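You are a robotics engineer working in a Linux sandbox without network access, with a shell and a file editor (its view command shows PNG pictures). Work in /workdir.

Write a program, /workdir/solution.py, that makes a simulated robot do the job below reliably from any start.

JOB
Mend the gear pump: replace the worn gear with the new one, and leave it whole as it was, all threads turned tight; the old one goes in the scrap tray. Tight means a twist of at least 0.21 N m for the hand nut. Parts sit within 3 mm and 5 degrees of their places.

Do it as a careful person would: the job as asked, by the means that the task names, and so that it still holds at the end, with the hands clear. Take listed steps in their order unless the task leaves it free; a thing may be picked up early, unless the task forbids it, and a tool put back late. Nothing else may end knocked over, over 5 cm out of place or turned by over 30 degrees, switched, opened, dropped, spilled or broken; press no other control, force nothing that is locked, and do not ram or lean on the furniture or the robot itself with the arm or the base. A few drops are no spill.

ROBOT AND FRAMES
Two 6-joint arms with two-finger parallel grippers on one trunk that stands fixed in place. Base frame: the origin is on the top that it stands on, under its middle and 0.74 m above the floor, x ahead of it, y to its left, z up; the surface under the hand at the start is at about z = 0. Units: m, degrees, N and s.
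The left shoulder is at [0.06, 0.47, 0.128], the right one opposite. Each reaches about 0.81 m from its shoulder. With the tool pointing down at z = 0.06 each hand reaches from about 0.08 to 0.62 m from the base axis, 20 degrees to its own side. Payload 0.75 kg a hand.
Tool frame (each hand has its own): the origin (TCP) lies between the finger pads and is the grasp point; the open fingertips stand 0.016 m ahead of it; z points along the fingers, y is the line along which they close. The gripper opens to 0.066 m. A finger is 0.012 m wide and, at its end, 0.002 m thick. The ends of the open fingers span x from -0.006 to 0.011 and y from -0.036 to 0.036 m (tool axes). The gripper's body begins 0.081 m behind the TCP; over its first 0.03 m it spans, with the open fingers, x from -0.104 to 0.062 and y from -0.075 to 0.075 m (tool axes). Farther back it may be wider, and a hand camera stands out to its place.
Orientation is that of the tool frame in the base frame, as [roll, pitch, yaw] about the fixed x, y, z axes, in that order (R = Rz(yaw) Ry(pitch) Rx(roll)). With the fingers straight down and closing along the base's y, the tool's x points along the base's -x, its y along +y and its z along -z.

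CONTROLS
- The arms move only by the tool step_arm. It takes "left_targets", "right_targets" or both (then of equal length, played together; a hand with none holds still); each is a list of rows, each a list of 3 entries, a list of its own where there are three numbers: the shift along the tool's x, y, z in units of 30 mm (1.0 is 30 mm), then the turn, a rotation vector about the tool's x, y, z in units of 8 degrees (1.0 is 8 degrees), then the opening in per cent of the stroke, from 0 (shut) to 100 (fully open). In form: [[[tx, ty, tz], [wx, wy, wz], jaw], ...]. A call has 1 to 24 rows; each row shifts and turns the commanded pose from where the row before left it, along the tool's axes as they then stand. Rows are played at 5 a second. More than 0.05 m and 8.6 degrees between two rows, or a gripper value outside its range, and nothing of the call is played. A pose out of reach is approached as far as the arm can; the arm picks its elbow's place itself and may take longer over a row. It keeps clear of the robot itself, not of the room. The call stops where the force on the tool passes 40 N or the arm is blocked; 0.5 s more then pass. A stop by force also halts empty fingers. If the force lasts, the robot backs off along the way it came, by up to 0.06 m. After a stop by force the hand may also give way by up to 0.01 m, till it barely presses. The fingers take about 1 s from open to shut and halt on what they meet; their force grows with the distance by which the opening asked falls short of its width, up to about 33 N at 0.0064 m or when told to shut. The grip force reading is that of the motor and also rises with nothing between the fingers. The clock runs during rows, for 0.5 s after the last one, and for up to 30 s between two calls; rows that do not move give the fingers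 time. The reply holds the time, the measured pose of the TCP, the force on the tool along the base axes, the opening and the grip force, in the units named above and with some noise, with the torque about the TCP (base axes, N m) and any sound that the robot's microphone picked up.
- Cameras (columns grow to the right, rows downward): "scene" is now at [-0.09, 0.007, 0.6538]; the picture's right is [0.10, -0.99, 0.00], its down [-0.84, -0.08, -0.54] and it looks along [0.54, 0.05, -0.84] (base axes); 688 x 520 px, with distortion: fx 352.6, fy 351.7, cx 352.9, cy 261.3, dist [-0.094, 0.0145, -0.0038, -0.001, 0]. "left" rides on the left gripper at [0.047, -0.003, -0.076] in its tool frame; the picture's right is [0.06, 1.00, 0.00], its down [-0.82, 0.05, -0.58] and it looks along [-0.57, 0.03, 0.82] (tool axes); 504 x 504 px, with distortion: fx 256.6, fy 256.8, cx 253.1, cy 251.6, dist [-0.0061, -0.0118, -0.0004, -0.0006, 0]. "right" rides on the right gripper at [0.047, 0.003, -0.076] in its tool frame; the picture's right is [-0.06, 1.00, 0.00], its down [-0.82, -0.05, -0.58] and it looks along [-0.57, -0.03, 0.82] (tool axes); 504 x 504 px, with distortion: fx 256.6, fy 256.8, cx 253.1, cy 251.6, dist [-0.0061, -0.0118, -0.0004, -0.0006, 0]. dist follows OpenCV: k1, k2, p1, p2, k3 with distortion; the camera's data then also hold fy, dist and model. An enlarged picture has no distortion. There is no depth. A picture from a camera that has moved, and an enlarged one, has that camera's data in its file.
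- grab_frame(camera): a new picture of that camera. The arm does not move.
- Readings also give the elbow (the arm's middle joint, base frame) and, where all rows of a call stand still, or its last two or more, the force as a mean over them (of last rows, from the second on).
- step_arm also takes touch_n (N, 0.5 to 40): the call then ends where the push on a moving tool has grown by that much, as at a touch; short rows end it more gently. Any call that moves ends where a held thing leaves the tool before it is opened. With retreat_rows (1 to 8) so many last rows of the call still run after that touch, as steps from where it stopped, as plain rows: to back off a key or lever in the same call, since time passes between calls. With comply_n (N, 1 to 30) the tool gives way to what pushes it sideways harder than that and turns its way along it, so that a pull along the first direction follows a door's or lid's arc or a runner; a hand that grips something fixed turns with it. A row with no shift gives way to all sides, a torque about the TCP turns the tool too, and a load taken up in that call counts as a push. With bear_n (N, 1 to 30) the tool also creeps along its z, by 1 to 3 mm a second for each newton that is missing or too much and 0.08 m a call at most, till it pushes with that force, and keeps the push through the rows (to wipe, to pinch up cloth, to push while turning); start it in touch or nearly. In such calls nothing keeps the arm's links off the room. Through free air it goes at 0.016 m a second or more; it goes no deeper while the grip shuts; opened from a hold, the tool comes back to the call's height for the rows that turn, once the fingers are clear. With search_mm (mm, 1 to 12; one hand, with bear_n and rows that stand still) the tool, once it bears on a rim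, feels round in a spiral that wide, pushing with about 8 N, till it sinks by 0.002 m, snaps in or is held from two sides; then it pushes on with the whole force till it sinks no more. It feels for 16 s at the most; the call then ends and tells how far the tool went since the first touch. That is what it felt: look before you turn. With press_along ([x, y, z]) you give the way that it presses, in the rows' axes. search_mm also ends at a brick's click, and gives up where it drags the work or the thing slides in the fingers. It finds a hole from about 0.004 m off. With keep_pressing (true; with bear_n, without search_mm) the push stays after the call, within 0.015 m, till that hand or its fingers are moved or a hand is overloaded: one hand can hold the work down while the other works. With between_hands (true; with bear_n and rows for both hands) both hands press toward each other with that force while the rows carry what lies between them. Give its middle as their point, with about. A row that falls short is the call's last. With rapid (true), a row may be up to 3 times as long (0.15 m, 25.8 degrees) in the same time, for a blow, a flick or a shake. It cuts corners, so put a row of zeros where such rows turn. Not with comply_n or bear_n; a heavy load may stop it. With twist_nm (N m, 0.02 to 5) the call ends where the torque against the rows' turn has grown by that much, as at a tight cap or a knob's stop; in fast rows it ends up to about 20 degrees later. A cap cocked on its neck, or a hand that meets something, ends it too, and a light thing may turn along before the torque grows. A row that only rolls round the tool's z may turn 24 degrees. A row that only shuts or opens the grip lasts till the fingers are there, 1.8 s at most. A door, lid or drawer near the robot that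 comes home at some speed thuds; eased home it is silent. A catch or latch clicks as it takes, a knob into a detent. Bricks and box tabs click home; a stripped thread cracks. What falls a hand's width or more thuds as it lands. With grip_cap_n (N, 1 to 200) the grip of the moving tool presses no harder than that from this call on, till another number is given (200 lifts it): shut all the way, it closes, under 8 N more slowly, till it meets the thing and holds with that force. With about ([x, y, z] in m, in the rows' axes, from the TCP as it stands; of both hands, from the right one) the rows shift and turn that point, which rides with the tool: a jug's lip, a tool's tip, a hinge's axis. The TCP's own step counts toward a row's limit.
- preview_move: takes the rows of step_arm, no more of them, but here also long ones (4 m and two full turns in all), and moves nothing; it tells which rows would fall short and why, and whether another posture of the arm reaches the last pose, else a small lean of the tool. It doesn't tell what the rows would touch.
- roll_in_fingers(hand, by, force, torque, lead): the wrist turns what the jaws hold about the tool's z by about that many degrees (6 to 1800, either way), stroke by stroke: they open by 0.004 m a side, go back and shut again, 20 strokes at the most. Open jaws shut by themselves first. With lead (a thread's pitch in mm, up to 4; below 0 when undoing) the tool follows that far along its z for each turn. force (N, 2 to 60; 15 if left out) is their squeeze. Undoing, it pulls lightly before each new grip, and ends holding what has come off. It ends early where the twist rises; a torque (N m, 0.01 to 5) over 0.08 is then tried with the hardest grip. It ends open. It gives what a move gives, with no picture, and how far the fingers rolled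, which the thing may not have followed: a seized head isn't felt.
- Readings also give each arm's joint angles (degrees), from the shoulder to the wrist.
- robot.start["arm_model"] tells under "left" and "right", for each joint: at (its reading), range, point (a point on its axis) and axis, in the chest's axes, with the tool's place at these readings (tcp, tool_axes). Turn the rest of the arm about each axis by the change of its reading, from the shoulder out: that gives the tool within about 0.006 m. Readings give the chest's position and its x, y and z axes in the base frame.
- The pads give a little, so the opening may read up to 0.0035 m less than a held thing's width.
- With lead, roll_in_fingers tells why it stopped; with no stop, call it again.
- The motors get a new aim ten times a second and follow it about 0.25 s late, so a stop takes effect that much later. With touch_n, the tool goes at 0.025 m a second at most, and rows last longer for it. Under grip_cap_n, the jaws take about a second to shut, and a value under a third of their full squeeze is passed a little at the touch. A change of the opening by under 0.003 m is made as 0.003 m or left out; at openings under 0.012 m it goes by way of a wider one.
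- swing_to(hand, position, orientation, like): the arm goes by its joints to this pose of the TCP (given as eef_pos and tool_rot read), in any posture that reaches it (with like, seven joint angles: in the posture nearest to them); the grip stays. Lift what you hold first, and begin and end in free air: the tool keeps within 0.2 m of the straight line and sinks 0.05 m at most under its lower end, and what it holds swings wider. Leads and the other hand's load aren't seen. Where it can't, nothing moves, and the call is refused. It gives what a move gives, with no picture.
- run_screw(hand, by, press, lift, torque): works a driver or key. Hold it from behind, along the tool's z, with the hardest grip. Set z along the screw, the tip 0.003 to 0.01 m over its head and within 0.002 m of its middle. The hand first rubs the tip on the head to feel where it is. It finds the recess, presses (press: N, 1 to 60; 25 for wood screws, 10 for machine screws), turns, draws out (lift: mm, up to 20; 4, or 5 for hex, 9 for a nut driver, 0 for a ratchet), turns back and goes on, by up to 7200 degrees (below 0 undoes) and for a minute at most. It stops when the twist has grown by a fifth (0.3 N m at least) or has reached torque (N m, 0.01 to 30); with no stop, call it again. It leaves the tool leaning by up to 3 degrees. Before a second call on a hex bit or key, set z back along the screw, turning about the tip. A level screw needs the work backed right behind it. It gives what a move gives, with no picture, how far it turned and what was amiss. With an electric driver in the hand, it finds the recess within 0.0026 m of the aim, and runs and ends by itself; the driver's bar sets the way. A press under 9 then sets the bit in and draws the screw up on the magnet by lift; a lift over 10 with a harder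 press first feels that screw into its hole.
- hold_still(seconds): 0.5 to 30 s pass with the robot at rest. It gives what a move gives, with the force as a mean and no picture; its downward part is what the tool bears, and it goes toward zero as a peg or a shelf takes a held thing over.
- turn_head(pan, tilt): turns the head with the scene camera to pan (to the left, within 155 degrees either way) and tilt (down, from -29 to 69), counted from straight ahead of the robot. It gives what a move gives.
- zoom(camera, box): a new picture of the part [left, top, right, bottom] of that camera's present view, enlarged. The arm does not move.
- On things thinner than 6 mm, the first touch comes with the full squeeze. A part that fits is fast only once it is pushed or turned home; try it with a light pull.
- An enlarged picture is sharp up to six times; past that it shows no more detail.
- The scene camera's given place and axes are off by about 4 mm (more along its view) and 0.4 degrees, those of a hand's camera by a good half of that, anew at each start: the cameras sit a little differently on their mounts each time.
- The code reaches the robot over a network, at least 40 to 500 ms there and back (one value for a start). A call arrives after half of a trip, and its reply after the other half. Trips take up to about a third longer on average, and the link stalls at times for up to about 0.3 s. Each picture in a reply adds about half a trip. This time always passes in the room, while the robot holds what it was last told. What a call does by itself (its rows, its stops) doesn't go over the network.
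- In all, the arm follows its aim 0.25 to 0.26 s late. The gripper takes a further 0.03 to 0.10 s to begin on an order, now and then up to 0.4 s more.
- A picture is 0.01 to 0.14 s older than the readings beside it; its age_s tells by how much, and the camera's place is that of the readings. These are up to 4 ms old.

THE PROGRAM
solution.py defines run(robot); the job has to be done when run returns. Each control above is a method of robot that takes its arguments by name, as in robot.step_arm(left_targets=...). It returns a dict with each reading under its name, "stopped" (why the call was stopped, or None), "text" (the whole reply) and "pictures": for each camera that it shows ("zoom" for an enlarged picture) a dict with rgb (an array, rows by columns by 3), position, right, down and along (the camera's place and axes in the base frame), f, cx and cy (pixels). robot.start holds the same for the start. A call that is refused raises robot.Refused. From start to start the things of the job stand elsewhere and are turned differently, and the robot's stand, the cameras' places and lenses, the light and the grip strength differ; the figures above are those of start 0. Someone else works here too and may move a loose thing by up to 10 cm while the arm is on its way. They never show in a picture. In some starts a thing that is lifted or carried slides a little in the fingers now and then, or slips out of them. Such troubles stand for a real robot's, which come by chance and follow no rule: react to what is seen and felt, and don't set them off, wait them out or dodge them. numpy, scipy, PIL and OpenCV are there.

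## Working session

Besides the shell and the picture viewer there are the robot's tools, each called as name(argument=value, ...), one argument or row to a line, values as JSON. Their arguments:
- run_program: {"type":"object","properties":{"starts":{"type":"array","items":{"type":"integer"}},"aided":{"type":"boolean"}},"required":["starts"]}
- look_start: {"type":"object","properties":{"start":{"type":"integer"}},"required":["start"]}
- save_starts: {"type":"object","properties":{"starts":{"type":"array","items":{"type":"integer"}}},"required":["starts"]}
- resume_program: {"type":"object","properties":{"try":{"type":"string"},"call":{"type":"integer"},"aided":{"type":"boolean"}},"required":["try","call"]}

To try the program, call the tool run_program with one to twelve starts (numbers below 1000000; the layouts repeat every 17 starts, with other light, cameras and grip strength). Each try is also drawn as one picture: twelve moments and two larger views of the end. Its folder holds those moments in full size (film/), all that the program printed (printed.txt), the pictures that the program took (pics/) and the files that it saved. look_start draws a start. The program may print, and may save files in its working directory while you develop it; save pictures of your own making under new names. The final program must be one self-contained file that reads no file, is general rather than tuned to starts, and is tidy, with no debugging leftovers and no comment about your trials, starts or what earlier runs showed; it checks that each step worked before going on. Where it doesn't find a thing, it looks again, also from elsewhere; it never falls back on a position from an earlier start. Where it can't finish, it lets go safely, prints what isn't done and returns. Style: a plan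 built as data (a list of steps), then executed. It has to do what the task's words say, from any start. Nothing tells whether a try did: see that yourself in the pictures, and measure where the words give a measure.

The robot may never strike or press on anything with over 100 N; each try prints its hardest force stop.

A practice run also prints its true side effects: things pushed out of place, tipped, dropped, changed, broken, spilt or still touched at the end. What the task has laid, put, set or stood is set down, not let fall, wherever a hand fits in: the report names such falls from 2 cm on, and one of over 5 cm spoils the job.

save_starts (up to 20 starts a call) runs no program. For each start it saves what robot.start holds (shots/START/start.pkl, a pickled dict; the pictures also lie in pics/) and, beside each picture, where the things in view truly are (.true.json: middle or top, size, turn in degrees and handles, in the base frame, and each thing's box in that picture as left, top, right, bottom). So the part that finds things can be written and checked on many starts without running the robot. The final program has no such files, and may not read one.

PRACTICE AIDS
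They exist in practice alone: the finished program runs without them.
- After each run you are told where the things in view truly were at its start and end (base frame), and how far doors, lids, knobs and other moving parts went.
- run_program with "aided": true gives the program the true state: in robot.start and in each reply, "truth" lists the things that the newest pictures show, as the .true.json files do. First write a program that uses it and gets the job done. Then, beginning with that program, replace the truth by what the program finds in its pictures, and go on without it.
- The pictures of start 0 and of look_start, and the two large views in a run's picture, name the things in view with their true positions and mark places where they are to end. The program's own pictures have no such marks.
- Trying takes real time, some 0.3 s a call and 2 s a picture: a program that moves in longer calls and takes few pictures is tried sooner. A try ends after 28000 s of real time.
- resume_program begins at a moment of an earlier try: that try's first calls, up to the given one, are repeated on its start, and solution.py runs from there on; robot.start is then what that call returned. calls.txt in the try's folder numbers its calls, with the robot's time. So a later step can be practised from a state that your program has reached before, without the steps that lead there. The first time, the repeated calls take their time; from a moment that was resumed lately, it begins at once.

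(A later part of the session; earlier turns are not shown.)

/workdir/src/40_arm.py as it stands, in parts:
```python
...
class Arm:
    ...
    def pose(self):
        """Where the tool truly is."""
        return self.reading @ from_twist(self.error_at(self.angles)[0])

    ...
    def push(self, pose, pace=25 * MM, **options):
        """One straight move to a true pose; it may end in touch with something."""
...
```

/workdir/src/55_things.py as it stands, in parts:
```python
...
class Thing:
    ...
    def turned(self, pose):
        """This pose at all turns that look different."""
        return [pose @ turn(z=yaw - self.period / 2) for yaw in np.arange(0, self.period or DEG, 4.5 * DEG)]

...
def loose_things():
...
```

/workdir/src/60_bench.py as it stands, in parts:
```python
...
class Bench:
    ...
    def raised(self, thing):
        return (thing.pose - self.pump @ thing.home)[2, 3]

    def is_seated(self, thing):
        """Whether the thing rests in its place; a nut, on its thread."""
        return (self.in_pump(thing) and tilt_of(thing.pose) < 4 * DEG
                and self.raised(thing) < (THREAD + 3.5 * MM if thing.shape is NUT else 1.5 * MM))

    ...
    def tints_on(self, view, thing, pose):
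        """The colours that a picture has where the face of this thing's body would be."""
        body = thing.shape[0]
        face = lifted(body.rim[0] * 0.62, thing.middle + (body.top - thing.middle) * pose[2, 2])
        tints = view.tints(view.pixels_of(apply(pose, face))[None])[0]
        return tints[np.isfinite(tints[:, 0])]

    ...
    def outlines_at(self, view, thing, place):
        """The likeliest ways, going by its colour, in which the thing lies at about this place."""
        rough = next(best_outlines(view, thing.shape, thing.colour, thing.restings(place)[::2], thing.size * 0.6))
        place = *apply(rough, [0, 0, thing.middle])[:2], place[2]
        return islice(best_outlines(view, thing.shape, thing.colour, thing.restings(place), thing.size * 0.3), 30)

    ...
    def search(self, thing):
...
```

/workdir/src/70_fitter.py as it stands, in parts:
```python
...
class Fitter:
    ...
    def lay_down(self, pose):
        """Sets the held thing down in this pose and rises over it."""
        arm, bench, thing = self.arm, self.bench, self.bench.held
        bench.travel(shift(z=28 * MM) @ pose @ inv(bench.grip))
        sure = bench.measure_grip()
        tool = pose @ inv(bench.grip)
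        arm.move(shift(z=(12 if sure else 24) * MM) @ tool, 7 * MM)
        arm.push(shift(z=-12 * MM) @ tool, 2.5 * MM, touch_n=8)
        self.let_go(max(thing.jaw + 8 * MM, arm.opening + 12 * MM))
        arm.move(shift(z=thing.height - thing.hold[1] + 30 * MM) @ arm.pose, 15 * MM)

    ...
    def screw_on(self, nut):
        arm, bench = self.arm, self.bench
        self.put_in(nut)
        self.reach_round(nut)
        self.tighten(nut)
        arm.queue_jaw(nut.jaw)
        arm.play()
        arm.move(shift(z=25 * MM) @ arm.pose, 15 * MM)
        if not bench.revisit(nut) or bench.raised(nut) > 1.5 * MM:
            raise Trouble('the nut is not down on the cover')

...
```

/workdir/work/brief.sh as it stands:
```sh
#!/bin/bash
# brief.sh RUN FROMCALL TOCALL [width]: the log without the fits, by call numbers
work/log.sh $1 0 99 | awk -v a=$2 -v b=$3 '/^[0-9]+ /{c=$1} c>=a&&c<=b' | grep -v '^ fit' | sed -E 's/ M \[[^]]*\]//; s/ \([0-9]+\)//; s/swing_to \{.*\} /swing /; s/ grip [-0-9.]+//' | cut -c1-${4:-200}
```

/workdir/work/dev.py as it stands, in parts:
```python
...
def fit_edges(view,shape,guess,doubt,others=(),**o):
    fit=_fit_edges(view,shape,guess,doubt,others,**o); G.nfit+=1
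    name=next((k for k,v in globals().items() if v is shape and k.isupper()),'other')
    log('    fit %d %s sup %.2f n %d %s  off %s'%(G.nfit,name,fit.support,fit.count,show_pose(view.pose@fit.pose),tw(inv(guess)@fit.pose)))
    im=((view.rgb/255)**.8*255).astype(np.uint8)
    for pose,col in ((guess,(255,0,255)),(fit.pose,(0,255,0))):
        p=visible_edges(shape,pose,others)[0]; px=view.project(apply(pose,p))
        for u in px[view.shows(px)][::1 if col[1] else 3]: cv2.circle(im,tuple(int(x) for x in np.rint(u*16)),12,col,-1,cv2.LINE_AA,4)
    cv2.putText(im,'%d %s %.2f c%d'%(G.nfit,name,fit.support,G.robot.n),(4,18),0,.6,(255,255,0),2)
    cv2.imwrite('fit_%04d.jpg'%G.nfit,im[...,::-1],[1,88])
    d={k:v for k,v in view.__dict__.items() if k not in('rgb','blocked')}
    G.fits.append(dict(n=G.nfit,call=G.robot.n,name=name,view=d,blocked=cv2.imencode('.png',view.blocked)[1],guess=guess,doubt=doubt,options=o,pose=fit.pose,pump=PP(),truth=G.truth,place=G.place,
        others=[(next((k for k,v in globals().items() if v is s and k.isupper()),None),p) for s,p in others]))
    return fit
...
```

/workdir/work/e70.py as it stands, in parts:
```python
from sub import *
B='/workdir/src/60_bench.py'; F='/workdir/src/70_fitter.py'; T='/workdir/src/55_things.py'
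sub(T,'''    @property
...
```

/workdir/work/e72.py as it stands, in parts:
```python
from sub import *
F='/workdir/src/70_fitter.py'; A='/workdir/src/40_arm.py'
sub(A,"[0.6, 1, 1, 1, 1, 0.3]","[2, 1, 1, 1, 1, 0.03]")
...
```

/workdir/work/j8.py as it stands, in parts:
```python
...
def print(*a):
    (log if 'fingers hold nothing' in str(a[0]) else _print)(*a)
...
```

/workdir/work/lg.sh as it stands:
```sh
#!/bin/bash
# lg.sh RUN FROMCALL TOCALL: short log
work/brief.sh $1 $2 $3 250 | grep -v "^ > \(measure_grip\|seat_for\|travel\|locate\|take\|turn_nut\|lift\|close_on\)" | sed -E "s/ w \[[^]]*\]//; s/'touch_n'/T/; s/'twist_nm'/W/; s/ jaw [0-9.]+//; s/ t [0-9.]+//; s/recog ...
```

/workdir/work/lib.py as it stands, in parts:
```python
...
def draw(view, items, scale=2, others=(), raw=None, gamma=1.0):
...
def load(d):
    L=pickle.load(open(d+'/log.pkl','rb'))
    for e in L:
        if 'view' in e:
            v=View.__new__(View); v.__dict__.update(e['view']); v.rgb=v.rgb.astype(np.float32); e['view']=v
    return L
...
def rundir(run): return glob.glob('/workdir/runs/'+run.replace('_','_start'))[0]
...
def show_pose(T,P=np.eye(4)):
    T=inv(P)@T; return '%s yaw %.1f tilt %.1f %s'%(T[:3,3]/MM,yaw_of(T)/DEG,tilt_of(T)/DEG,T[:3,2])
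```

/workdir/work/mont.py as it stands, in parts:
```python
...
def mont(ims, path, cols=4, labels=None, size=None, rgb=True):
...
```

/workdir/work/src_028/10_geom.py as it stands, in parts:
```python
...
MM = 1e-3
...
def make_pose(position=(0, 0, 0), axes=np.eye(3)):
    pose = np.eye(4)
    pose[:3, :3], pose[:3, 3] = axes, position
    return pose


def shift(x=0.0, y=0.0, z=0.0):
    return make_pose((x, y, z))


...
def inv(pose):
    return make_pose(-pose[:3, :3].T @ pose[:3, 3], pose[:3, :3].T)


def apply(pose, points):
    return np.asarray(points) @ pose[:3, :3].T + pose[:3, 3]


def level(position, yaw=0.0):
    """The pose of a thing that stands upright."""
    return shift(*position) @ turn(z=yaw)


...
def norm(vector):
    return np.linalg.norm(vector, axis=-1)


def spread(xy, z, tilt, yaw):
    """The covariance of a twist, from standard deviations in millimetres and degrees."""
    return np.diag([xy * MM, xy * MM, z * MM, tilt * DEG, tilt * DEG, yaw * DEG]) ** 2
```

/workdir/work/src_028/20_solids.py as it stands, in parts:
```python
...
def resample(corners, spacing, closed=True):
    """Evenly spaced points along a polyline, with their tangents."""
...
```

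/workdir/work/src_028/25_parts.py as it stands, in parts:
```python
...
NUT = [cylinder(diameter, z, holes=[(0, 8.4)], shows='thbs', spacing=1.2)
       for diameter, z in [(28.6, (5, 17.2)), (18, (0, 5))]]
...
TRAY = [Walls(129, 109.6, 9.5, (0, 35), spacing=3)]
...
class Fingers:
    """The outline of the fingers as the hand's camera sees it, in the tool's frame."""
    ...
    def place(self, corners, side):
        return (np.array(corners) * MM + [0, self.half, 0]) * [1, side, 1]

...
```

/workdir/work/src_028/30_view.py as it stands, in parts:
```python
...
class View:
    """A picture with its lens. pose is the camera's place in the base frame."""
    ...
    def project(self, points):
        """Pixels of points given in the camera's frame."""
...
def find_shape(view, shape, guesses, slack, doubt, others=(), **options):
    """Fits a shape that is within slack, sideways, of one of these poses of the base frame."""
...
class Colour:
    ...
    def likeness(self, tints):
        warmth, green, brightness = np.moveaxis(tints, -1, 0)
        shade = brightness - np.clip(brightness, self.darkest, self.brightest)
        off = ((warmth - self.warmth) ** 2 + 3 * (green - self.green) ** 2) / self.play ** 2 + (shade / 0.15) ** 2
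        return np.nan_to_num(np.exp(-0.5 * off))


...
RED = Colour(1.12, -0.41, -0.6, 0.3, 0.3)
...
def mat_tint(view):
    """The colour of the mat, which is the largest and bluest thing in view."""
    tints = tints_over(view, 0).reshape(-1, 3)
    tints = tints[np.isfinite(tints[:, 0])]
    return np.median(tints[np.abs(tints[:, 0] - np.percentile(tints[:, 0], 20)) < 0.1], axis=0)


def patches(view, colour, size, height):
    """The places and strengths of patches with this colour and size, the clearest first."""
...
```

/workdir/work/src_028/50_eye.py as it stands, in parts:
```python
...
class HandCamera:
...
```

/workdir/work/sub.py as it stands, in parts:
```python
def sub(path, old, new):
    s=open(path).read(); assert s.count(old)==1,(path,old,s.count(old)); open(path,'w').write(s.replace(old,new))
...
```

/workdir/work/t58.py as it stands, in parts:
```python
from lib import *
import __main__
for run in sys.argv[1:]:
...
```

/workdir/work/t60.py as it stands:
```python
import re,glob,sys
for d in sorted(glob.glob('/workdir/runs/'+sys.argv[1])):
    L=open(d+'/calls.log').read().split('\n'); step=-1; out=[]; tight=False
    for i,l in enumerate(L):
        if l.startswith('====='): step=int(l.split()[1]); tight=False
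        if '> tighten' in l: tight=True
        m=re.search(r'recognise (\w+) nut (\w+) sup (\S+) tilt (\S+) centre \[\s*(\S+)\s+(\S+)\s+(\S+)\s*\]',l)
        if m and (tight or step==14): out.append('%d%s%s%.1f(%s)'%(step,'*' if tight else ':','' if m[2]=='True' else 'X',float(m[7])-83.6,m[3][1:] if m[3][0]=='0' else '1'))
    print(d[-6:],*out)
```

run_program(
  starts=[65,70,64,62],
  aided=true,
)

```text
start 65: the program ran to its end; ended at 1140 s after 603 calls; force stops 0; side effects: none; picture: runs/033_start65/film.png
truly, at the start (base frame, m): new gear middle [0.377, 0.204, 0.025], turned 109.0 degrees; wear plate middle [0.26, 0.272, 0.052], turned -90.0 degrees; bearing plate middle [0.26, 0.272, 0.061], turned -90.0 degrees; pump cover middle [0.26, 0.272, 0.077], turned -90.0 degrees; hand nut middle [0.26, 0.318, 0.084], turned -90.0 degrees; hand nut middle [0.26, 0.226, 0.084], turned -90.0 degrees; scrap tray top [0.161, 0.097, 0.004], turned -102.0 degrees; stirrer gland middle [0.262, -0.669, 0.077], turned -90.0 degrees; stem thermometer middle [0.2, -0.669, 0.049], turned -90.0 degrees; leaflet middle [0.539, -0.308, 0.133], turned -90.0 degrees; leaflet middle [0.55, 0.219, 0.133], turned -86.0 degrees
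truly, at the end (base frame, m): new gear middle [0.26, 0.257, 0.04], turned -72.0 degrees; wear plate middle [0.26, 0.272, 0.052], turned -90.0 degrees; bearing plate middle [0.26, 0.272, 0.061], turned -90.0 degrees; pump cover middle [0.26, 0.272, 0.077], turned -90.0 degrees; hand nut middle [0.26, 0.318, 0.084], turned 125.0 degrees; hand nut middle [0.26, 0.226, 0.084], turned 29.0 degrees; worn gear middle [0.161, 0.1, 0.029], turned -87.0 degrees; scrap tray top [0.161, 0.097, 0.004], turned -102.0 degrees; scrap tray middle [0.161, 0.097, 0.018], turned -102.0 degrees; centring ring middle [0.226, -0.052, 0.007], turned -90.0 degrees; centring ring middle [0.298, -0.052, 0.007], turned -90.0 degrees; stirrer gland middle [0.262, -0.669, 0.077], turned -90.0 degrees; hose nozzle middle [0.24, -0.122, 0.024], turned -90.0 degrees; stem thermometer middle [0.2, -0.669, 0.049], turned -90.0 degrees; vent plug middle [0.315, -0.118, 0.024], turned -90.0 degrees; centring ring middle [0.37, -0.052, 0.007], turned -90.0 degrees
put in the new gear: a part is no longer where it was
go over the left nut again: the nut is not down on the cover
go over the left nut again: the nut is not down on the cover
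go over the left nut again: the nut is not down on the cover
go over the left nut again: the nut is not down on the cover
ckpts 1@12 2@51 3@92 4@113 5@135 6@159 7@166 8@192 9@268 10@298 11@329 12@357 13@419 14@486 15@595 16@600 17@603 real 1447

start 70: the program ran to its end; ended at 710 s after 466 calls; force stops 0; side effects: none; picture: runs/033_start70/film.png
truly, at the start (base frame, m): new gear middle [0.375, 0.333, 0.025], turned 86.0 degrees; wear plate middle [0.26, 0.222, 0.052], turned -90.0 degrees; bearing plate middle [0.26, 0.222, 0.061], turned -90.0 degrees; pump cover middle [0.26, 0.222, 0.077], turned -90.0 degrees; hand nut middle [0.26, 0.268, 0.084], turned -90.0 degrees; hand nut middle [0.26, 0.176, 0.084], turned -90.0 degrees; scrap tray top [0.232, 0.017, 0.004], turned -76.0 degrees; leaflet middle [0.539, -0.358, 0.133], turned -90.0 degrees; stirrer gland middle [0.262, -0.719, 0.077], turned -90.0 degrees; stem thermometer middle [0.2, -0.719, 0.049], turned -90.0 degrees; leaflet middle [0.566, 0.221, 0.133], turned -97.0 degrees; vent plug middle [0.315, -0.168, 0.024], turned -90.0 degrees; hose nozzle middle [0.24, -0.172, 0.024], turned -90.0 degrees; vacuum sensor middle [0.39, -0.172, 0.026], turned -90.0 degrees
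truly, at the end (base frame, m): new gear middle [0.26, 0.207, 0.04], turned 108.0 degrees; wear plate middle [0.26, 0.222, 0.052], turned -90.0 degrees; bearing plate middle [0.26, 0.222, 0.061], turned -90.0 degrees; pump cover middle [0.26, 0.223, 0.077], turned -90.0 degrees; hand nut middle [0.26, 0.268, 0.084], turned 146.0 degrees; hand nut middle [0.26, 0.176, 0.084], turned -25.0 degrees; worn gear middle [0.216, 0.049, 0.022], turned -152.0 degrees; scrap tray top [0.232, 0.018, 0.004], turned -76.0 degrees; scrap tray middle [0.232, 0.018, 0.018], turned -76.0 degrees; centring ring middle [0.226, -0.102, 0.007], turned -90.0 degrees; centring ring middle [0.298, -0.102, 0.007], turned -90.0 degrees; hose nozzle middle [0.24, -0.172, 0.024], turned -90.0 degrees; centring ring middle [0.37, -0.102, 0.007], turned -90.0 degrees; vent plug middle [0.315, -0.168, 0.024], turned -90.0 degrees; vacuum sensor middle [0.39, -0.172, 0.026], turned -90.0 degrees; stirrer gland middle [0.262, -0.719, 0.077], turned -90.0 degrees
ckpts 1@12 2@50 3@88 4@111 5@133 6@156 7@163 8@192 9@227 10@254 11@279 12@310 13@372 14@435 15@458 16@463 17@466 real 944

start 64: the program ran to its end; ended at 885 s after 466 calls; force stops 0; side effects: none; picture: runs/033_start64/film.png
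truly, at the start (base frame, m): new gear middle [0.095, 0.33, 0.025], turned -78.0 degrees; wear plate middle [0.21, 0.222, 0.052], turned -90.0 degrees; bearing plate middle [0.21, 0.222, 0.061], turned -90.0 degrees; pump cover middle [0.21, 0.222, 0.077], turned -90.0 degrees; hand nut middle [0.21, 0.268, 0.084], turned -90.0 degrees; hand nut middle [0.21, 0.176, 0.084], turned -90.0 degrees; scrap tray top [0.154, 0.021, 0.004], turned -78.0 degrees; leaflet middle [0.489, -0.358, 0.133], turned -90.0 degrees; vacuum sensor middle [0.34, -0.172, 0.026], turned -90.0 degrees; vent plug middle [0.265, -0.168, 0.024], turned -90.0 degrees; hose nozzle middle [0.19, -0.172, 0.024], turned -90.0 degrees
truly, at the end (base frame, m): new gear middle [0.21, 0.206, 0.04], turned -109.0 degrees; wear plate middle [0.21, 0.222, 0.052], turned -90.0 degrees; bearing plate middle [0.21, 0.222, 0.061], turned -90.0 degrees; pump cover middle [0.21, 0.222, 0.077], turned -90.0 degrees; hand nut middle [0.21, 0.268, 0.084], turned -148.0 degrees; hand nut middle [0.21, 0.176, 0.084], turned 14.0 degrees; worn gear middle [0.156, 0.022, 0.029], turned -72.0 degrees; scrap tray top [0.154, 0.021, 0.004], turned -78.0 degrees; scrap tray middle [0.154, 0.021, 0.018], turned -78.0 degrees; centring ring middle [0.176, -0.102, 0.007], turned -90.0 degrees; centring ring middle [0.248, -0.102, 0.007], turned -90.0 degrees; hose nozzle middle [0.19, -0.172, 0.024], turned -90.0 degrees; vent plug middle [0.265, -0.168, 0.024], turned -90.0 degrees; centring ring middle [0.32, -0.102, 0.007], turned -90.0 degrees; leaflet middle [0.489, -0.358, 0.133], turned -90.0 degrees; vacuum sensor middle [0.34, -0.172, 0.026], turned -90.0 degrees
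ckpts 1@12 2@48 3@85 4@108 5@129 6@150 7@157 8@184 9@212 10@241 11@272 12@302 13@368 14@437 15@458 16@463 17@466 real 1124

start 62: the program ran to its end; ended at 894 s after 509 calls; force stops 0; side effects: none; picture: runs/033_start62/film.png
truly, at the start (base frame, m): new gear middle [0.352, 0.363, 0.025], turned -134.0 degrees; wear plate middle [0.26, 0.272, 0.052], turned -90.0 degrees; bearing plate middle [0.26, 0.272, 0.061], turned -90.0 degrees; pump cover middle [0.26, 0.272, 0.077], turned -90.0 degrees; hand nut middle [0.26, 0.318, 0.084], turned -90.0 degrees; hand nut middle [0.26, 0.226, 0.084], turned -90.0 degrees; scrap tray top [0.235, 0.084, 0.004], turned -59.0 degrees; stirrer gland middle [0.262, -0.669, 0.077], turned -90.0 degrees; stem thermometer middle [0.2, -0.669, 0.049], turned -90.0 degrees; leaflet middle [0.539, -0.308, 0.133], turned -90.0 degrees; leaflet middle [0.529, 0.142, 0.133], turned -86.0 degrees; scrap tray middle [0.235, 0.084, 0.018], turned -59.0 degrees
truly, at the end (base frame, m): wear plate middle [0.26, 0.271, 0.052], turned -90.0 degrees; bearing plate middle [0.26, 0.272, 0.061], turned -90.0 degrees; pump cover middle [0.261, 0.271, 0.077], turned -90.0 degrees; hand nut middle [0.26, 0.318, 0.084], turned 171.0 degrees; hand nut middle [0.26, 0.226, 0.084], turned -2.0 degrees; worn gear middle [0.235, 0.086, 0.029], turned -87.0 degrees; scrap tray top [0.235, 0.084, 0.004], turned -59.0 degrees; scrap tray middle [0.235, 0.084, 0.018], turned -59.0 degrees; centring ring middle [0.226, -0.052, 0.007], turned -90.0 degrees; centring ring middle [0.298, -0.052, 0.007], turned -90.0 degrees; centring ring middle [0.37, -0.052, 0.007], turned -90.0 degrees; hose nozzle middle [0.24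, -0.122, 0.024], turned -90.0 degrees; vent plug middle [0.315, -0.118, 0.024], turned -90.0 degrees; stirrer gland middle [0.262, -0.669, 0.077], turned -90.0 degrees; stem thermometer middle [0.2, -0.669, 0.049], turned -90.0 degrees; leaflet middle [0.529, 0.142, 0.133], turned -86.0 degrees
take off the left nut: stopped in row 18 (left hand): the held thing left the tool; the commanded pose is now the measured one
put back the wear plate: stopped in row 5 (left hand): the held thing left the tool; the commanded pose is now the measured one
put back the cover: a part is no longer where it was
ckpts 1@12 2@85 3@124 4@145 5@166 6@188 7@196 8@220 9@250 10@288 11@317 12@355 13@423 14@484 15@501 16@506 17@509 real 1130
```

```bash
cd /workdir; python3 work/t60.py "033_*"; awk '/^===== 14/,/PRINT/' runs/033_start65/calls.log | grep -n "fit \|recognise" | tail -8 | cut -c1-200; work/lg.sh 033_70 176 192 | cut -c1-150
```

```text
tart62 12*0.9(.94) 13*0.6(.94) 14:-0.2(.93) 14:0.4(.97) 14*1.2(.93)
tart64 12*1.0(.89) 13*0.1(.94) 14:1.1(.89) 14:-0.3(.93) 14*0.6(.94)
tart65 12*1.4(.91) 13*0.5(.99) 14:0.5(.92) 14:0.8(.89) 14*1.8(.92) 14*1.1(.94) 14*0.8(.90) 14*1.6(.92) 14*0.6(.94) 14*0.4(.92) 14*1.5(.94) 14*0.6(.93) 14*0.9(.94) 14*1.6(.93) 14*0.2(.92) 14*0.5(.94) 14*1.4(.98)
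tart70 12*1.1(.89) 13*1.1(.93) 14:0.9(.93) 14:1.0(.90) 14*1.1(.90)
10:    fit 178 NUT sup 0.92 n 89 [46.31 -0.15 75.48] yaw -0.5 tilt [-0.55  0.1 ]  off [ 0.31 -0.15 -0.94 -0.09 -0.55 -0.5 ]
11:    recognise left nut True sup 0.92 tilt 1 centre [46.23 -0.14 84.08]
18:    fit 179 PUMP sup 0.98 n 214 [-0.08 -0.1   0.02] yaw 0.0 tilt [0.05 0.03]  off [-0.08 -0.1   0.02 -0.03  0.05  0.02]
20:    fit 180 NUT sup 0.89 n 99 [46.66  0.08 75.8 ] yaw -1.8 tilt [-1.55 -0.35]  off [ 0.66  0.08  0.31  0.37 -1.54 -1.79]
21:    recognise left nut True sup 0.89 tilt 2 centre [46.43  0.03 84.39]
46:    fit 181 PUMP sup 0.99 n 263 [ 0.29 -0.13  0.1 ] yaw 0.0 tilt [ 0.02 -0.01]  off [ 0.29 -0.13  0.1   0.01  0.02  0.01]
48:    fit 182 NUT sup 0.92 n 100 [46.96 -0.13 76.79] yaw -0.5 tilt [-1.17  0.12]  off [ 0.96 -0.13  1.   -0.11 -1.17 -0.51]
49:    recognise left nut True sup 0.92 tilt 1 centre [46.79 -0.11 85.39]
176 rows 13 d [-193.01 -26.9 -44.18] F [-4.1 12.5 -2.9] open 10.7 q5 -30.5 tip [-208.8 30.34 152.23] yaw -14.8 tilt [-0.54 -0.34]
 rec tray True sup 0.93 tilt 1 [-205.59 19.88 14.9]
 TRUE scrap tray [-205. 28. 4.] yaw -166.0 tilt None None
 TRUE scrap tray [-205. 28. 18.] yaw -166.0 tilt 0 [0.0, 0.035]
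 > lay_down
178 rows 7 d [5.03 6.34 77.86] F [0.1 -3. 6.2] open 10.7 q5 -31.4 tip [-213.14 20.46 76.04] yaw -15.0 tilt [-1.07 -0.49]
 rec worn gear True sup 0.90 tilt 1 [-209.08 19.08 66.19]
 TRUE worn gear [-208. 27. 68.] yaw -177.0 tilt 1 [0.042, 0.093]
180 rows 5 d [3.88 -0.64 27.25] F [0.6 -2.4 5.8] open 10.7 q5 -31.0 tip [-210.31 20.99 49.57] yaw -14.5 tilt [-0.21 -0.24]
181 {T: 8} rows 10 d [0.55 -1.28 23.26] F [-5.8 13. -3.9] open 10.7 q5 -31.0 tip [-208.19 21.73 47.01] yaw -14.4 tilt [0.47 0.17]
 STOP row 2 (left hand): the force on the tool changed by as much as was asked
182 swing F [-4.4 10.3
 > let_go
183 rows 3 d [0.62 -0.41 1.73] F [2.1 -9.3 3.] open 33.7 q5 -31.0 tip [-208.93 21.36 46.97] yaw -14.4 tilt [0.26 0.11]
184 rows 4 d [-4.93 2.48 -55.34] F [1. -0.3 -9.3] open 33.7 q5 -31.0 tip [-208.62 20.8 84.77] yaw -14.4 tilt [0.89 0.32]
185 rows 5 d [3.5 -1.49 7.84] F [4.3 -11.8 -1.4] open 25.5 q5 -31.3 tip [-208.72 21.1 85.16] yaw -14.7 tilt [0.88 0.32]
 rec worn gear False sup 0.16 tilt 1 [-189.56 30.89 28.44]
 TRUE worn gear [-173. 44. 22.] yaw -242.0 tilt 90 [-0.001, 0.045]
 > search
 > inspect
188 rows 6 d [21.15 -32.72 -0.7] F [6.5 -15.2 1.6] open 25.5 q5 -29.5 tip [-181.75 50.4 89.13] yaw -15.0 tilt [0.72 0.16]
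 > outlines [-177.47 35.45 4.]
 > identify first fit 62
 rec worn gear True sup 0.71 tilt 90 [-175.58 37.52 22.85]
 TRUE worn gear [-173. 44. 22.] yaw -242.0 tilt 90 [-0.001, 0.045]
190 rows 8 d [-26.86 30.59 -50.02] F [-7.6 19.6 -6.7] open 25.5 q5 -2.3 tip [-205.38 21.37 149.59] yaw 14.6 tilt [-0.5 -0.15]
 rec tray True sup 0.99 tilt 0 [-204.2 20.56 15.21]
 TRUE scrap tray [-204. 28. 4.] yaw -166.0 tilt None None
 TRUE scrap tray [-204. 28. 18.] yaw -166.0 tilt 0 [0.0, 0.035]
step 7 put the worn gear in the scrap tray ok call 191 real 413
LEADS [-0.36 -2.11 -0.81 -0.16 -0.33 -0.27 0.28 0.08 0.05 0.23 0.32 0.29]
192 hold_still {'seconds': 0.5} F [-7.3 17.5 -5.9] open 25.5 q5 -2.3 tip [-205.57 21.15 149.78] yaw 14.6 tilt [-0.5 -0.16]
===== 8 put in the new gear
```

```bash
cd /workdir && cat > work/t61.py <<'EOF'
import re,glob,sys,numpy as np
H={'nut':8.6,'gear':25,'cover':10.5,'bearing plate':5,'wear plate':4}
rows=[]; seat={}
for d in sorted(glob.glob('/workdir/runs/'+sys.argv[1])):
    L=open(d+'/calls.log').read().split('\n'); step=-1; lay=False; tip=None; rec=None; letgo=False
    for i,l in enumerate(L):
        if l.startswith('====='): step=int(l.split()[1]); letgo=False
        m=re.search(r'F \[(.*?)\].*tip \[\s*(\S+)\s+(\S+)\s+(\S+)\s*\]',l)
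        if m: tip=float(m[4])
        if '> lay_down' in l: lay=True; rec=None
        m=re.search(r'recognise (.*) True sup (\S+) tilt (\S+) centre \[\s*(\S+)\s+(\S+)\s+(\S+)\s*\]',l)
        if m and lay and int(m[3])<10:
            k=next(k for k in H if k in m[1]); c=np.array(m.group(4,5,6),float)
            T=[np.array(re.search(r'\[(.*?)\]',x)[1].split(),float) for x in L[i+1:i+3] if 'TRUE' in x]
            if T: rec=(k,tip,c[2]-H[k],min(T,key=lambda t:np.linalg.norm(t-c))[2]-H[k])
        if m and letgo and step in(8,9,10,11) and int(m[3])<5 and abs(float(m[5]))<3:
            seat.setdefault(m[1],[]).append(float(m[6])-{'new gear':40.3,'wear plate':52,'bearing plate':61,'cover':76.5}.get(m[1],0)); letgo=False
        if lay and "'touch_n': 8" in l: stop=re.search(r'row (\d+)',L[i+2]) if 'STOP' in L[i+2] else None; n=re.search(r'rows (\d+)',l)[1]; call=l.split()[0]
        if '> let_go' in l:
            letgo=True
            if lay and rec: fl=4*(step==7); rows.append((round(rec[3]+tip-rec[1]-fl,1),round(rec[2]+tip-rec[1]-fl,1),d[-11:],call,rec[0],stop and stop[1],n))
            lay=False
a=np.array([r[:2] for r in rows]); print(len(a),'true pct',np.percentile(a[:,0],[0,10,50,90,95,100]),'est pct',np.percentile(a[:,1],[0,10,50,90,95,100]),'est-true',np.percentile(a[:,1]-a[:,0],[0,5,50,95,100]),'no stop',sum(r[5] is None for r in rows))
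for r in sorted(rows,key=lambda r:-r[0])[:14]: print(*r)
for k,v in seat.items(): print(k,len(v),np.round(np.percentile(v,[0,50,90,100]),1))
EOF
python3 work/t61.py "0[23][1345]_*"
```

```text
219 true pct [-2.2 -1.3 -0.5  0.2  0.5 19.3] est pct [-6.3  -2.02  0.1   3.24  4.11  9.7 ] est-true [-19.2   -2.62   0.7    4.22   9.6 ] no stop 0
19.3 0.1 023_start24 198 bearing plate 8 11
10.2 8.4 033_start70 181 gear 2 10
1.0 0.0 025_start36 131 bearing plate 9 11
0.8 0.8 /021_start4 80 gear 8 11
0.8 3.9 031_start49 162 wear plate 6 11
0.8 -0.9 033_start62 139 cover 9 12
0.7 0.8 031_start54 181 gear 7 10
0.6 0.1 024_start28 132 bearing plate 9 12
0.6 1.5 025_start40 183 gear 9 12
0.5 4.6 024_start29 189 gear 5 10
0.5 0.3 031_start49 120 cover 9 12
0.5 3.4 031_start57 182 gear 7 11
0.4 3.2 025_start34 172 gear 6 11
0.4 2.7 025_start35 182 gear 6 10
new gear 33 [-0.6 -0.2  0.  97.3]
wear plate 36 [-0.5  0.2 61.4 65.2]
bearing plate 36 [-0.   0.3 46.1 57.1]
cover 34 [-0.1  0.3  0.4 47.2]
```

```bash
cd /workdir && cat > work/e73.py <<'EOF'
from sub import *
F='/workdir/src/70_fitter.py'; B='/workdir/src/60_bench.py'
sub(F,'''        arm.push(shift(z=-12 * MM) @ tool, 2.5 * MM, touch_n=8)
''','''        for _ in range(3):  # a joint's friction can pass for a touch
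            arm.push(shift(z=-12 * MM) @ tool, 2.5 * MM, touch_n=8)
            if (arm.pose - tool)[2, 3] < 5 * MM:
                break
''')
sub(F,"bench.raised(nut) > 1.5 * MM:","bench.raised(nut) > 3 * MM:")
sub(B,"if thing.shape is NUT else 1.5 * MM))","if thing.shape is NUT else 2.5 * MM))")
EOF
work/py work/e73.py
sed -n '165,260p' runs/032_start64/calls.txt | awk '{printf "%s %s %s | ", $1,$2,substr($4,1,4)}'; echo; python3 - <<'EOF'
import json,glob
for p in sorted(glob.glob('/workdir/runs/032_start64/pics/*.json')):
    n=int(p.split('/')[-1][:3])
    if 190<n<290:
        j=json.load(open(p)); print(p.split('/')[-1][:-5],[round(x,2) for x in j['position']],end='; ')
EOF
```

```text
165 353.9 step | 166 354.3 zoom | 167 355.1 zoom | 168 359.1 step | 169 359.6 zoom | 170 364.2 step | 171 366.8 step | 172 367.3 grab | 173 368.0 zoom | 174 371.0 step | 175 371.6 grab | 176 372.4 zoom | 177 375.8 step | 178 376.2 grab | 179 376.9 zoom | 180 379.9 step | 181 383.0 step | 182 383.5 grab | 183 384.1 zoom | 184 387.7 step | 185 391.0 step | 186 391.4 grab | 187 392.1 zoom | 188 394.1 step | 189 394.6 zoom | 190 395.4 zoom | 191 401.6 step | 192 402.0 zoom | 193 406.7 step | 194 410.0 step | 195 410.4 grab | 196 411.0 zoom | 197 414.1 step | 198 414.6 grab | 199 415.3 zoom | 200 418.7 step | 201 419.2 grab | 202 419.8 zoom | 203 423.1 step | 204 426.2 step | 205 426.6 grab | 206 427.2 zoom | 207 430.6 step | 208 433.9 step | 209 434.4 grab | 210 435.0 zoom | 211 437.0 step | 212 437.5 zoom | 213 438.3 zoom | 214 444.5 step | 215 445.8 step | 216 446.2 zoom | 217 449.7 step | 218 450.1 zoom | 219 452.3 step | 220 454.3 step | 221 455.6 swin | 222 457.5 step | 223 459.2 step | 224 462.9 step | 225 467.6 step | 226 468.0 zoom | 227 472.2 step | 228 476.9 step | 229 477.3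 zoom | 230 481.6 step | 231 485.6 step | 232 485.9 zoom | 233 488.1 step | 234 488.5 zoom | 235 490.9 step | 236 492.8 step | 237 494.6 step | 238 495.0 zoom | 239 499.6 step | 240 500.0 zoom | 241 500.9 zoom | 242 501.6 zoom | 243 504.4 step | 244 505.9 step | 245 506.3 zoom | 246 507.0 zoom | 247 508.7 step | 248 510.0 step | 249 511.1 step | 250 512.3 step | 251 513.4 step | 252 515.3 step | 253 515.8 zoom | 254 518.6 step | 255 519.0 zoom | 256 521.1 step | 257 522.9 step | 258 523.2 zoom | 259 524.0 zoom | 260 528.6 step | 
191_zoom [0.21, 0.25, 0.2]; 192_zoom [0.21, 0.25, 0.2]; 194_zoom [0.21, 0.25, 0.16]; 195_zoom [0.21, 0.25, 0.16]; 199_zoom [0.21, 0.25, 0.18]; 200_zoom [-0.1, 0.04, 0.65]; 202_zoom [0.14, 0.07, 0.24]; 206_left [0.2, 0.27, 0.3]; 207_zoom [-0.1, 0.04, 0.65]; 209_left [0.28, 0.37, 0.3]; 210_zoom [-0.1, 0.04, 0.65]; 212_left [0.27, 0.17, 0.3]; 213_zoom [-0.1, 0.04, 0.65]; 216_left [0.1, 0.17, 0.3]; 218_zoom [-0.1, 0.04, 0.65]; 221_left [0.2, 0.45, 0.3]; 222_zoom [-0.1, 0.04, 0.65]; 224_zoom [0.2, 0.45, 0.32]; 225_zoom [-0.1, 0.04, 0.65]; 227_zoom [0.1, 0.03, 0.24]; 231_left [0.2, 0.27, 0.3]; 232_zoom [-0.1, 0.04, 0.65]; 234_left [0.28, 0.37, 0.29]; 235_zoom [-0.1, 0.04, 0.65]; 237_left [0.27, 0.17, 0.3]; 238_zoom [-0.1, 0.04, 0.65]; 241_left [0.11, 0.17, 0.3]; 242_zoom [-0.1, 0.04, 0.65]; 246_left [0.2, 0.45, 0.3]; 247_zoom [-0.1, 0.04, 0.65]; 249_zoom [0.2, 0.45, 0.32]; 250_zoom [-0.1, 0.04, 0.65]; 253_zoom [0.11, -0.01, 0.24]; 255_zoom [0.12, -0.01, 0.17]; 264_zoom [0.15, 0.07, 0.19]; 267_zoom [0.11, -0.0, 0.24]; 271_zoom [0.07, 0.36, 0.19]; 273_zoom [0.08, 0.37, 0.15]; 277_zoom [0.08, 0.37, 0.15]; 279_zoom [0.22, 0.25, 0.24]; 280_zoom [0.22, 0.25, 0.24]; 281_zoom [0.22, 0.25, 0.24]; 284_zoom [0.22, 0.25, 0.17]; 285_zoom [0.22, 0.25, 0.17]; 
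```

```bash
cd /workdir && cat work/mont.py; work/py - <<'EOF'
from lib import *
d='/workdir/runs/032_start64/pics/'
n=['200_zoom','202_zoom','207_zoom','216_left','227_zoom','253_zoom']
mont([cv2.imread(d+x+'.png')[...,::-1] for x in n],'/workdir/work/a.png',3,n,400)
EOF
```

```text
import cv2, numpy as np
def mont(ims, path, cols=4, labels=None, size=None, rgb=True):
    out=[]
    for i,im in enumerate(ims):
        im=np.ascontiguousarray(im[...,::-1] if rgb else im)
        if size: im=cv2.resize(im,size,interpolation=cv2.INTER_AREA if size[0]<im.shape[1] else cv2.INTER_CUBIC)
        if labels is not None: cv2.putText(im,str(labels[i]),(5,im.shape[0]-8),0,0.55,(0,255,255),1,cv2.LINE_AA)
        out.append(im)
    while len(out)%cols: out.append(np.zeros_like(out[0]))
    cv2.imwrite(path,np.vstack([np.hstack(out[i:i+cols]) for i in range(0,len(out),cols)]))Traceback (most recent call last):
  File "<stdin>", line 4, in <module>
  File "/workdir/work/mont.py", line 6, in mont
    if size: im=cv2.resize(im,size,interpolation=cv2.INTER_AREA if size[0]<im.shape[1] else cv2.INTER_CUBIC)
                                                                   ~~~~^^^
TypeError: 'int' object is not subscriptable
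```

View /workdir/work/a.png

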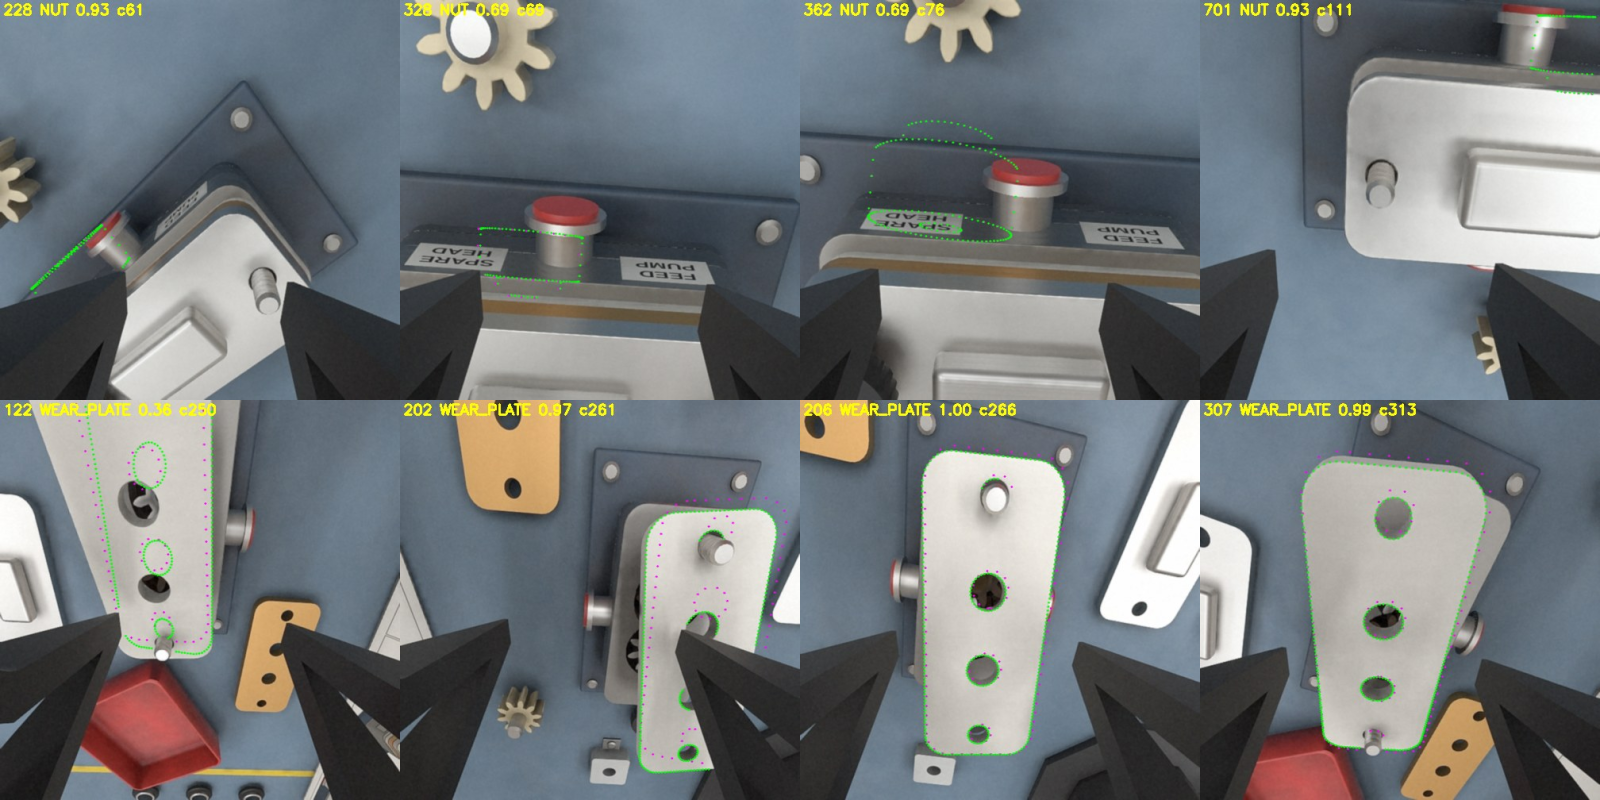

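```bash
cd /workdir && work/py - <<'EOF'
from lib import *
d='/workdir/runs/032_start64/pics/'
n=['200_zoom','202_zoom','207_zoom','216_left','227_zoom','253_zoom']
mont([cv2.imread(d+x+'.png')[...,::-1] for x in n],'/workdir/work/a.png',3,n,(380,380))
EOF
```

```text
(no output)
```

View /workdir/work/a.png

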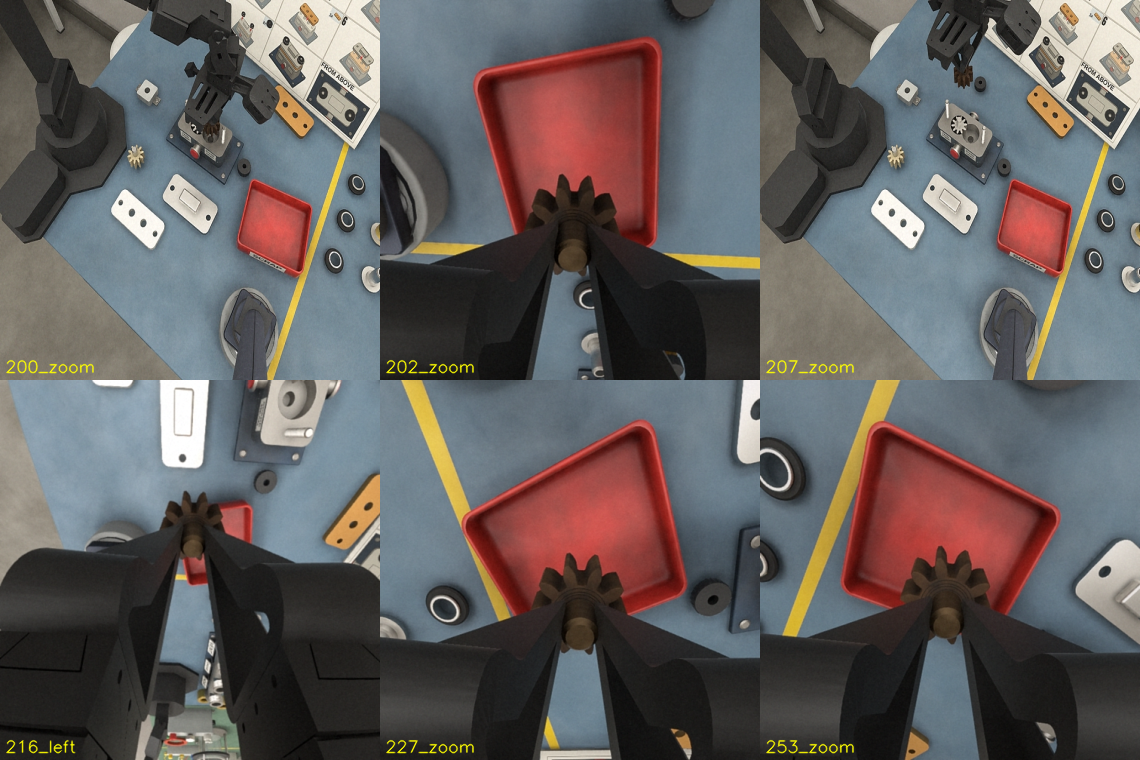

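```bash
cd /workdir && ls runs/032_start64/pics | grep png | head -16 | tr '\n' ' '; cat > work/t62.py <<'EOF'
from lib import *
def pic(run,name):
    d=rundir(run)+'/pics/'; j=json.load(open(d+name+'.json')); j['rgb']=cv2.imread(d+name+'.png')[...,::-1]; j.setdefault('f',j.get('fx')); return View(j)
def names(run): return sorted(p.split('/')[-1][:-4] for p in glob.glob(rundir(run)+'/pics/*.png'))
if __name__=='__main__':
  run='032_64'; N=names(run); ims=[]
  scene=pic(run,[n for n in N if 'scene' in n][-1]); smat=mat_tint(scene); hmat=mat_tint(pic(run,[n for n in N if 'left' in n][1]))
  b=Bench.__new__(Bench); b.things=loose_things(); b.held=None; b.pump=level((.21,.222,0),np.pi/2); tray=b.things['tray']
  for n in sys.argv[1:]:
    v=pic(run,n); v.mat=smat if v.pose[2,3]>.5 else hmat; tray.pose=None
    if v.pose[2,3]<.5:
        F=Fingers(.0107); mount=make_pose(HandCamera.DESIGN_PLACE,Rotation.from_euler('xyz',(-35.09,0,86.56),degrees=True).as_matrix())
        for side in (1,-1): cv2.fillPoly(v.blocked,[np.rint(v.project(apply(inv(mount),resample(F.place(F.SHADOW,side),MM)[0]))).astype(np.int32)],1)
    P=patches(v,RED,.11,.0245); print(n,'patches',[(p.round(3),round(s,2)) for p,s in P[:3]])
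    G=list(b.outlines_at(v,tray,np.r_[P[0][0],0])); print(len(G),show_pose(G[0]))
    fit=find_shape(v,TRAY,tray.turned(G[0]),5*MM,spread(6,6,6,8),[],glare=.7,reaches=(8,8,5,5,3,2,1.5)); pose=v.pose@fit.pose
    t=b.tints_on(v,tray,pose); print('  sup %.2f'%fit.support,fit.count,show_pose(pose),'like',np.percentile(RED.likeness(t),70),np.median(t,0))
    ims.append(draw(v,[(TRAY,fit.pose),(TRAY,inv(v.pose)@G[0])],1))
  mont(ims,'/workdir/work/a.png',4,sys.argv[1:],(380,380))
EOF
work/py work/t62.py 202_zoom 227_zoom 253_zoom
```

```text
000_left.png 000_right.png 000_scene.png 003_scene.png 004_zoom.png 005_zoom.png 006_zoom.png 007_zoom.png 008_zoom.png 011_zoom.png 012_left.png 014_zoom.png 016_zoom.png 018_zoom.png 019_zoom.png 048_zoom.png 202_zoom patches [(array([0.15, 0.04]), np.float64(0.42))]
1 [147.78  42.52   0.  ] yaw -80.0 tilt 0.0 [-0. -0.  1.]
  sup 0.60 68 [145.19  46.05   0.16] yaw -76.5 tilt 1.0 [-0.02 -0.01  1.  ] like 0.9285630417442068 [ 0.97 -0.33 -0.39]
227_zoom patches [(array([0.13, 0.03]), np.float64(0.41))]
1 [156.2   22.96  -0.  ] yaw 10.0 tilt 0.0 [ 0. -0.  1.]
  sup 0.87 111 [151.3   18.08  -2.44] yaw -76.0 tilt 2.0 [0.01 0.03 1.  ] like 0.9814669480636368 [ 1.06 -0.38 -0.44]
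253_zoom patches [(array([0.14, 0.  ]), np.float64(0.38))]
1 [154.73  17.19   0.  ] yaw 20.0 tilt 0.0 [-0. -0.  1.]
  sup 0.65 82 [151.45  18.08   0.23] yaw 105.1 tilt 7.5 [-0.01 -0.13  0.99] like 0.9722873228559674 [ 1.05 -0.37 -0.46]
```

```bash
cd /workdir && for d in runs/03[13]_*; do echo -n "${d: -2}: "; awk '/^=====/{s=$2} /fit .* TRAY/{printf "%s:%s ", s, $5}' $d/calls.log; echo; done; work/py work/t62.py 005_zoom 006_zoom 202_zoom 253_zoom | head -6
```

```text
49: 0:0.96 7:0.93 7:0.97 15:0.92 
50: 0:0.91 7:0.92 7:0.92 15:0.92 
51: 0:0.93 7:0.95 7:0.97 15:0.96 
52: 0:0.98 7:0.97 7:0.97 15:0.98 
53: 0:0.95 7:0.96 7:0.97 15:0.96 
54: 0:0.95 7:0.96 7:0.99 15:1.00 
55: 0:0.96 7:0.95 7:0.95 15:0.94 
56: 0:0.99 7:0.96 7:0.99 15:0.98 
57: 0:0.97 7:1.00 7:0.97 15:0.91 
58: 0:0.96 7:0.90 7:0.91 15:0.90 
59: 0:0.99 7:0.94 7:0.92 15:0.95 
60: 0:0.98 7:0.98 7:0.96 15:1.00 
62: 0:0.97 7:0.90 7:0.94 15:0.92 
64: 0:0.48 7:0.39 7:0.89 7:0.93 15:0.86 
65: 0:0.97 7:1.00 7:0.97 15:0.97 
70: 0:0.95 7:0.93 7:0.99 15:0.99 
005_zoom patches [(array([0.14, 0.02]), np.float64(0.51))]
1 [147.16  21.11   0.  ] yaw 100.0 tilt 0.0 [0. 0. 1.]
  sup 0.86 131 [146.16  21.56  -1.46] yaw 102.2 tilt 1.7 [-0.03 -0.01  1.  ] like 0.988656552179242 [ 1.07 -0.38 -0.08]
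006_zoom patches [(array([0.14, 0.02]), np.float64(0.51))]
1 [147.16  21.11   0.  ] yaw 100.0 tilt 0.0 [0. 0. 1.]
  sup 0.43 66 [148.18  19.26  -3.29] yaw 99.6 tilt 2.0 [-0.03  0.01  1.  ] like 0.9891132097522778 [ 1.08 -0.38 -0.08]
```

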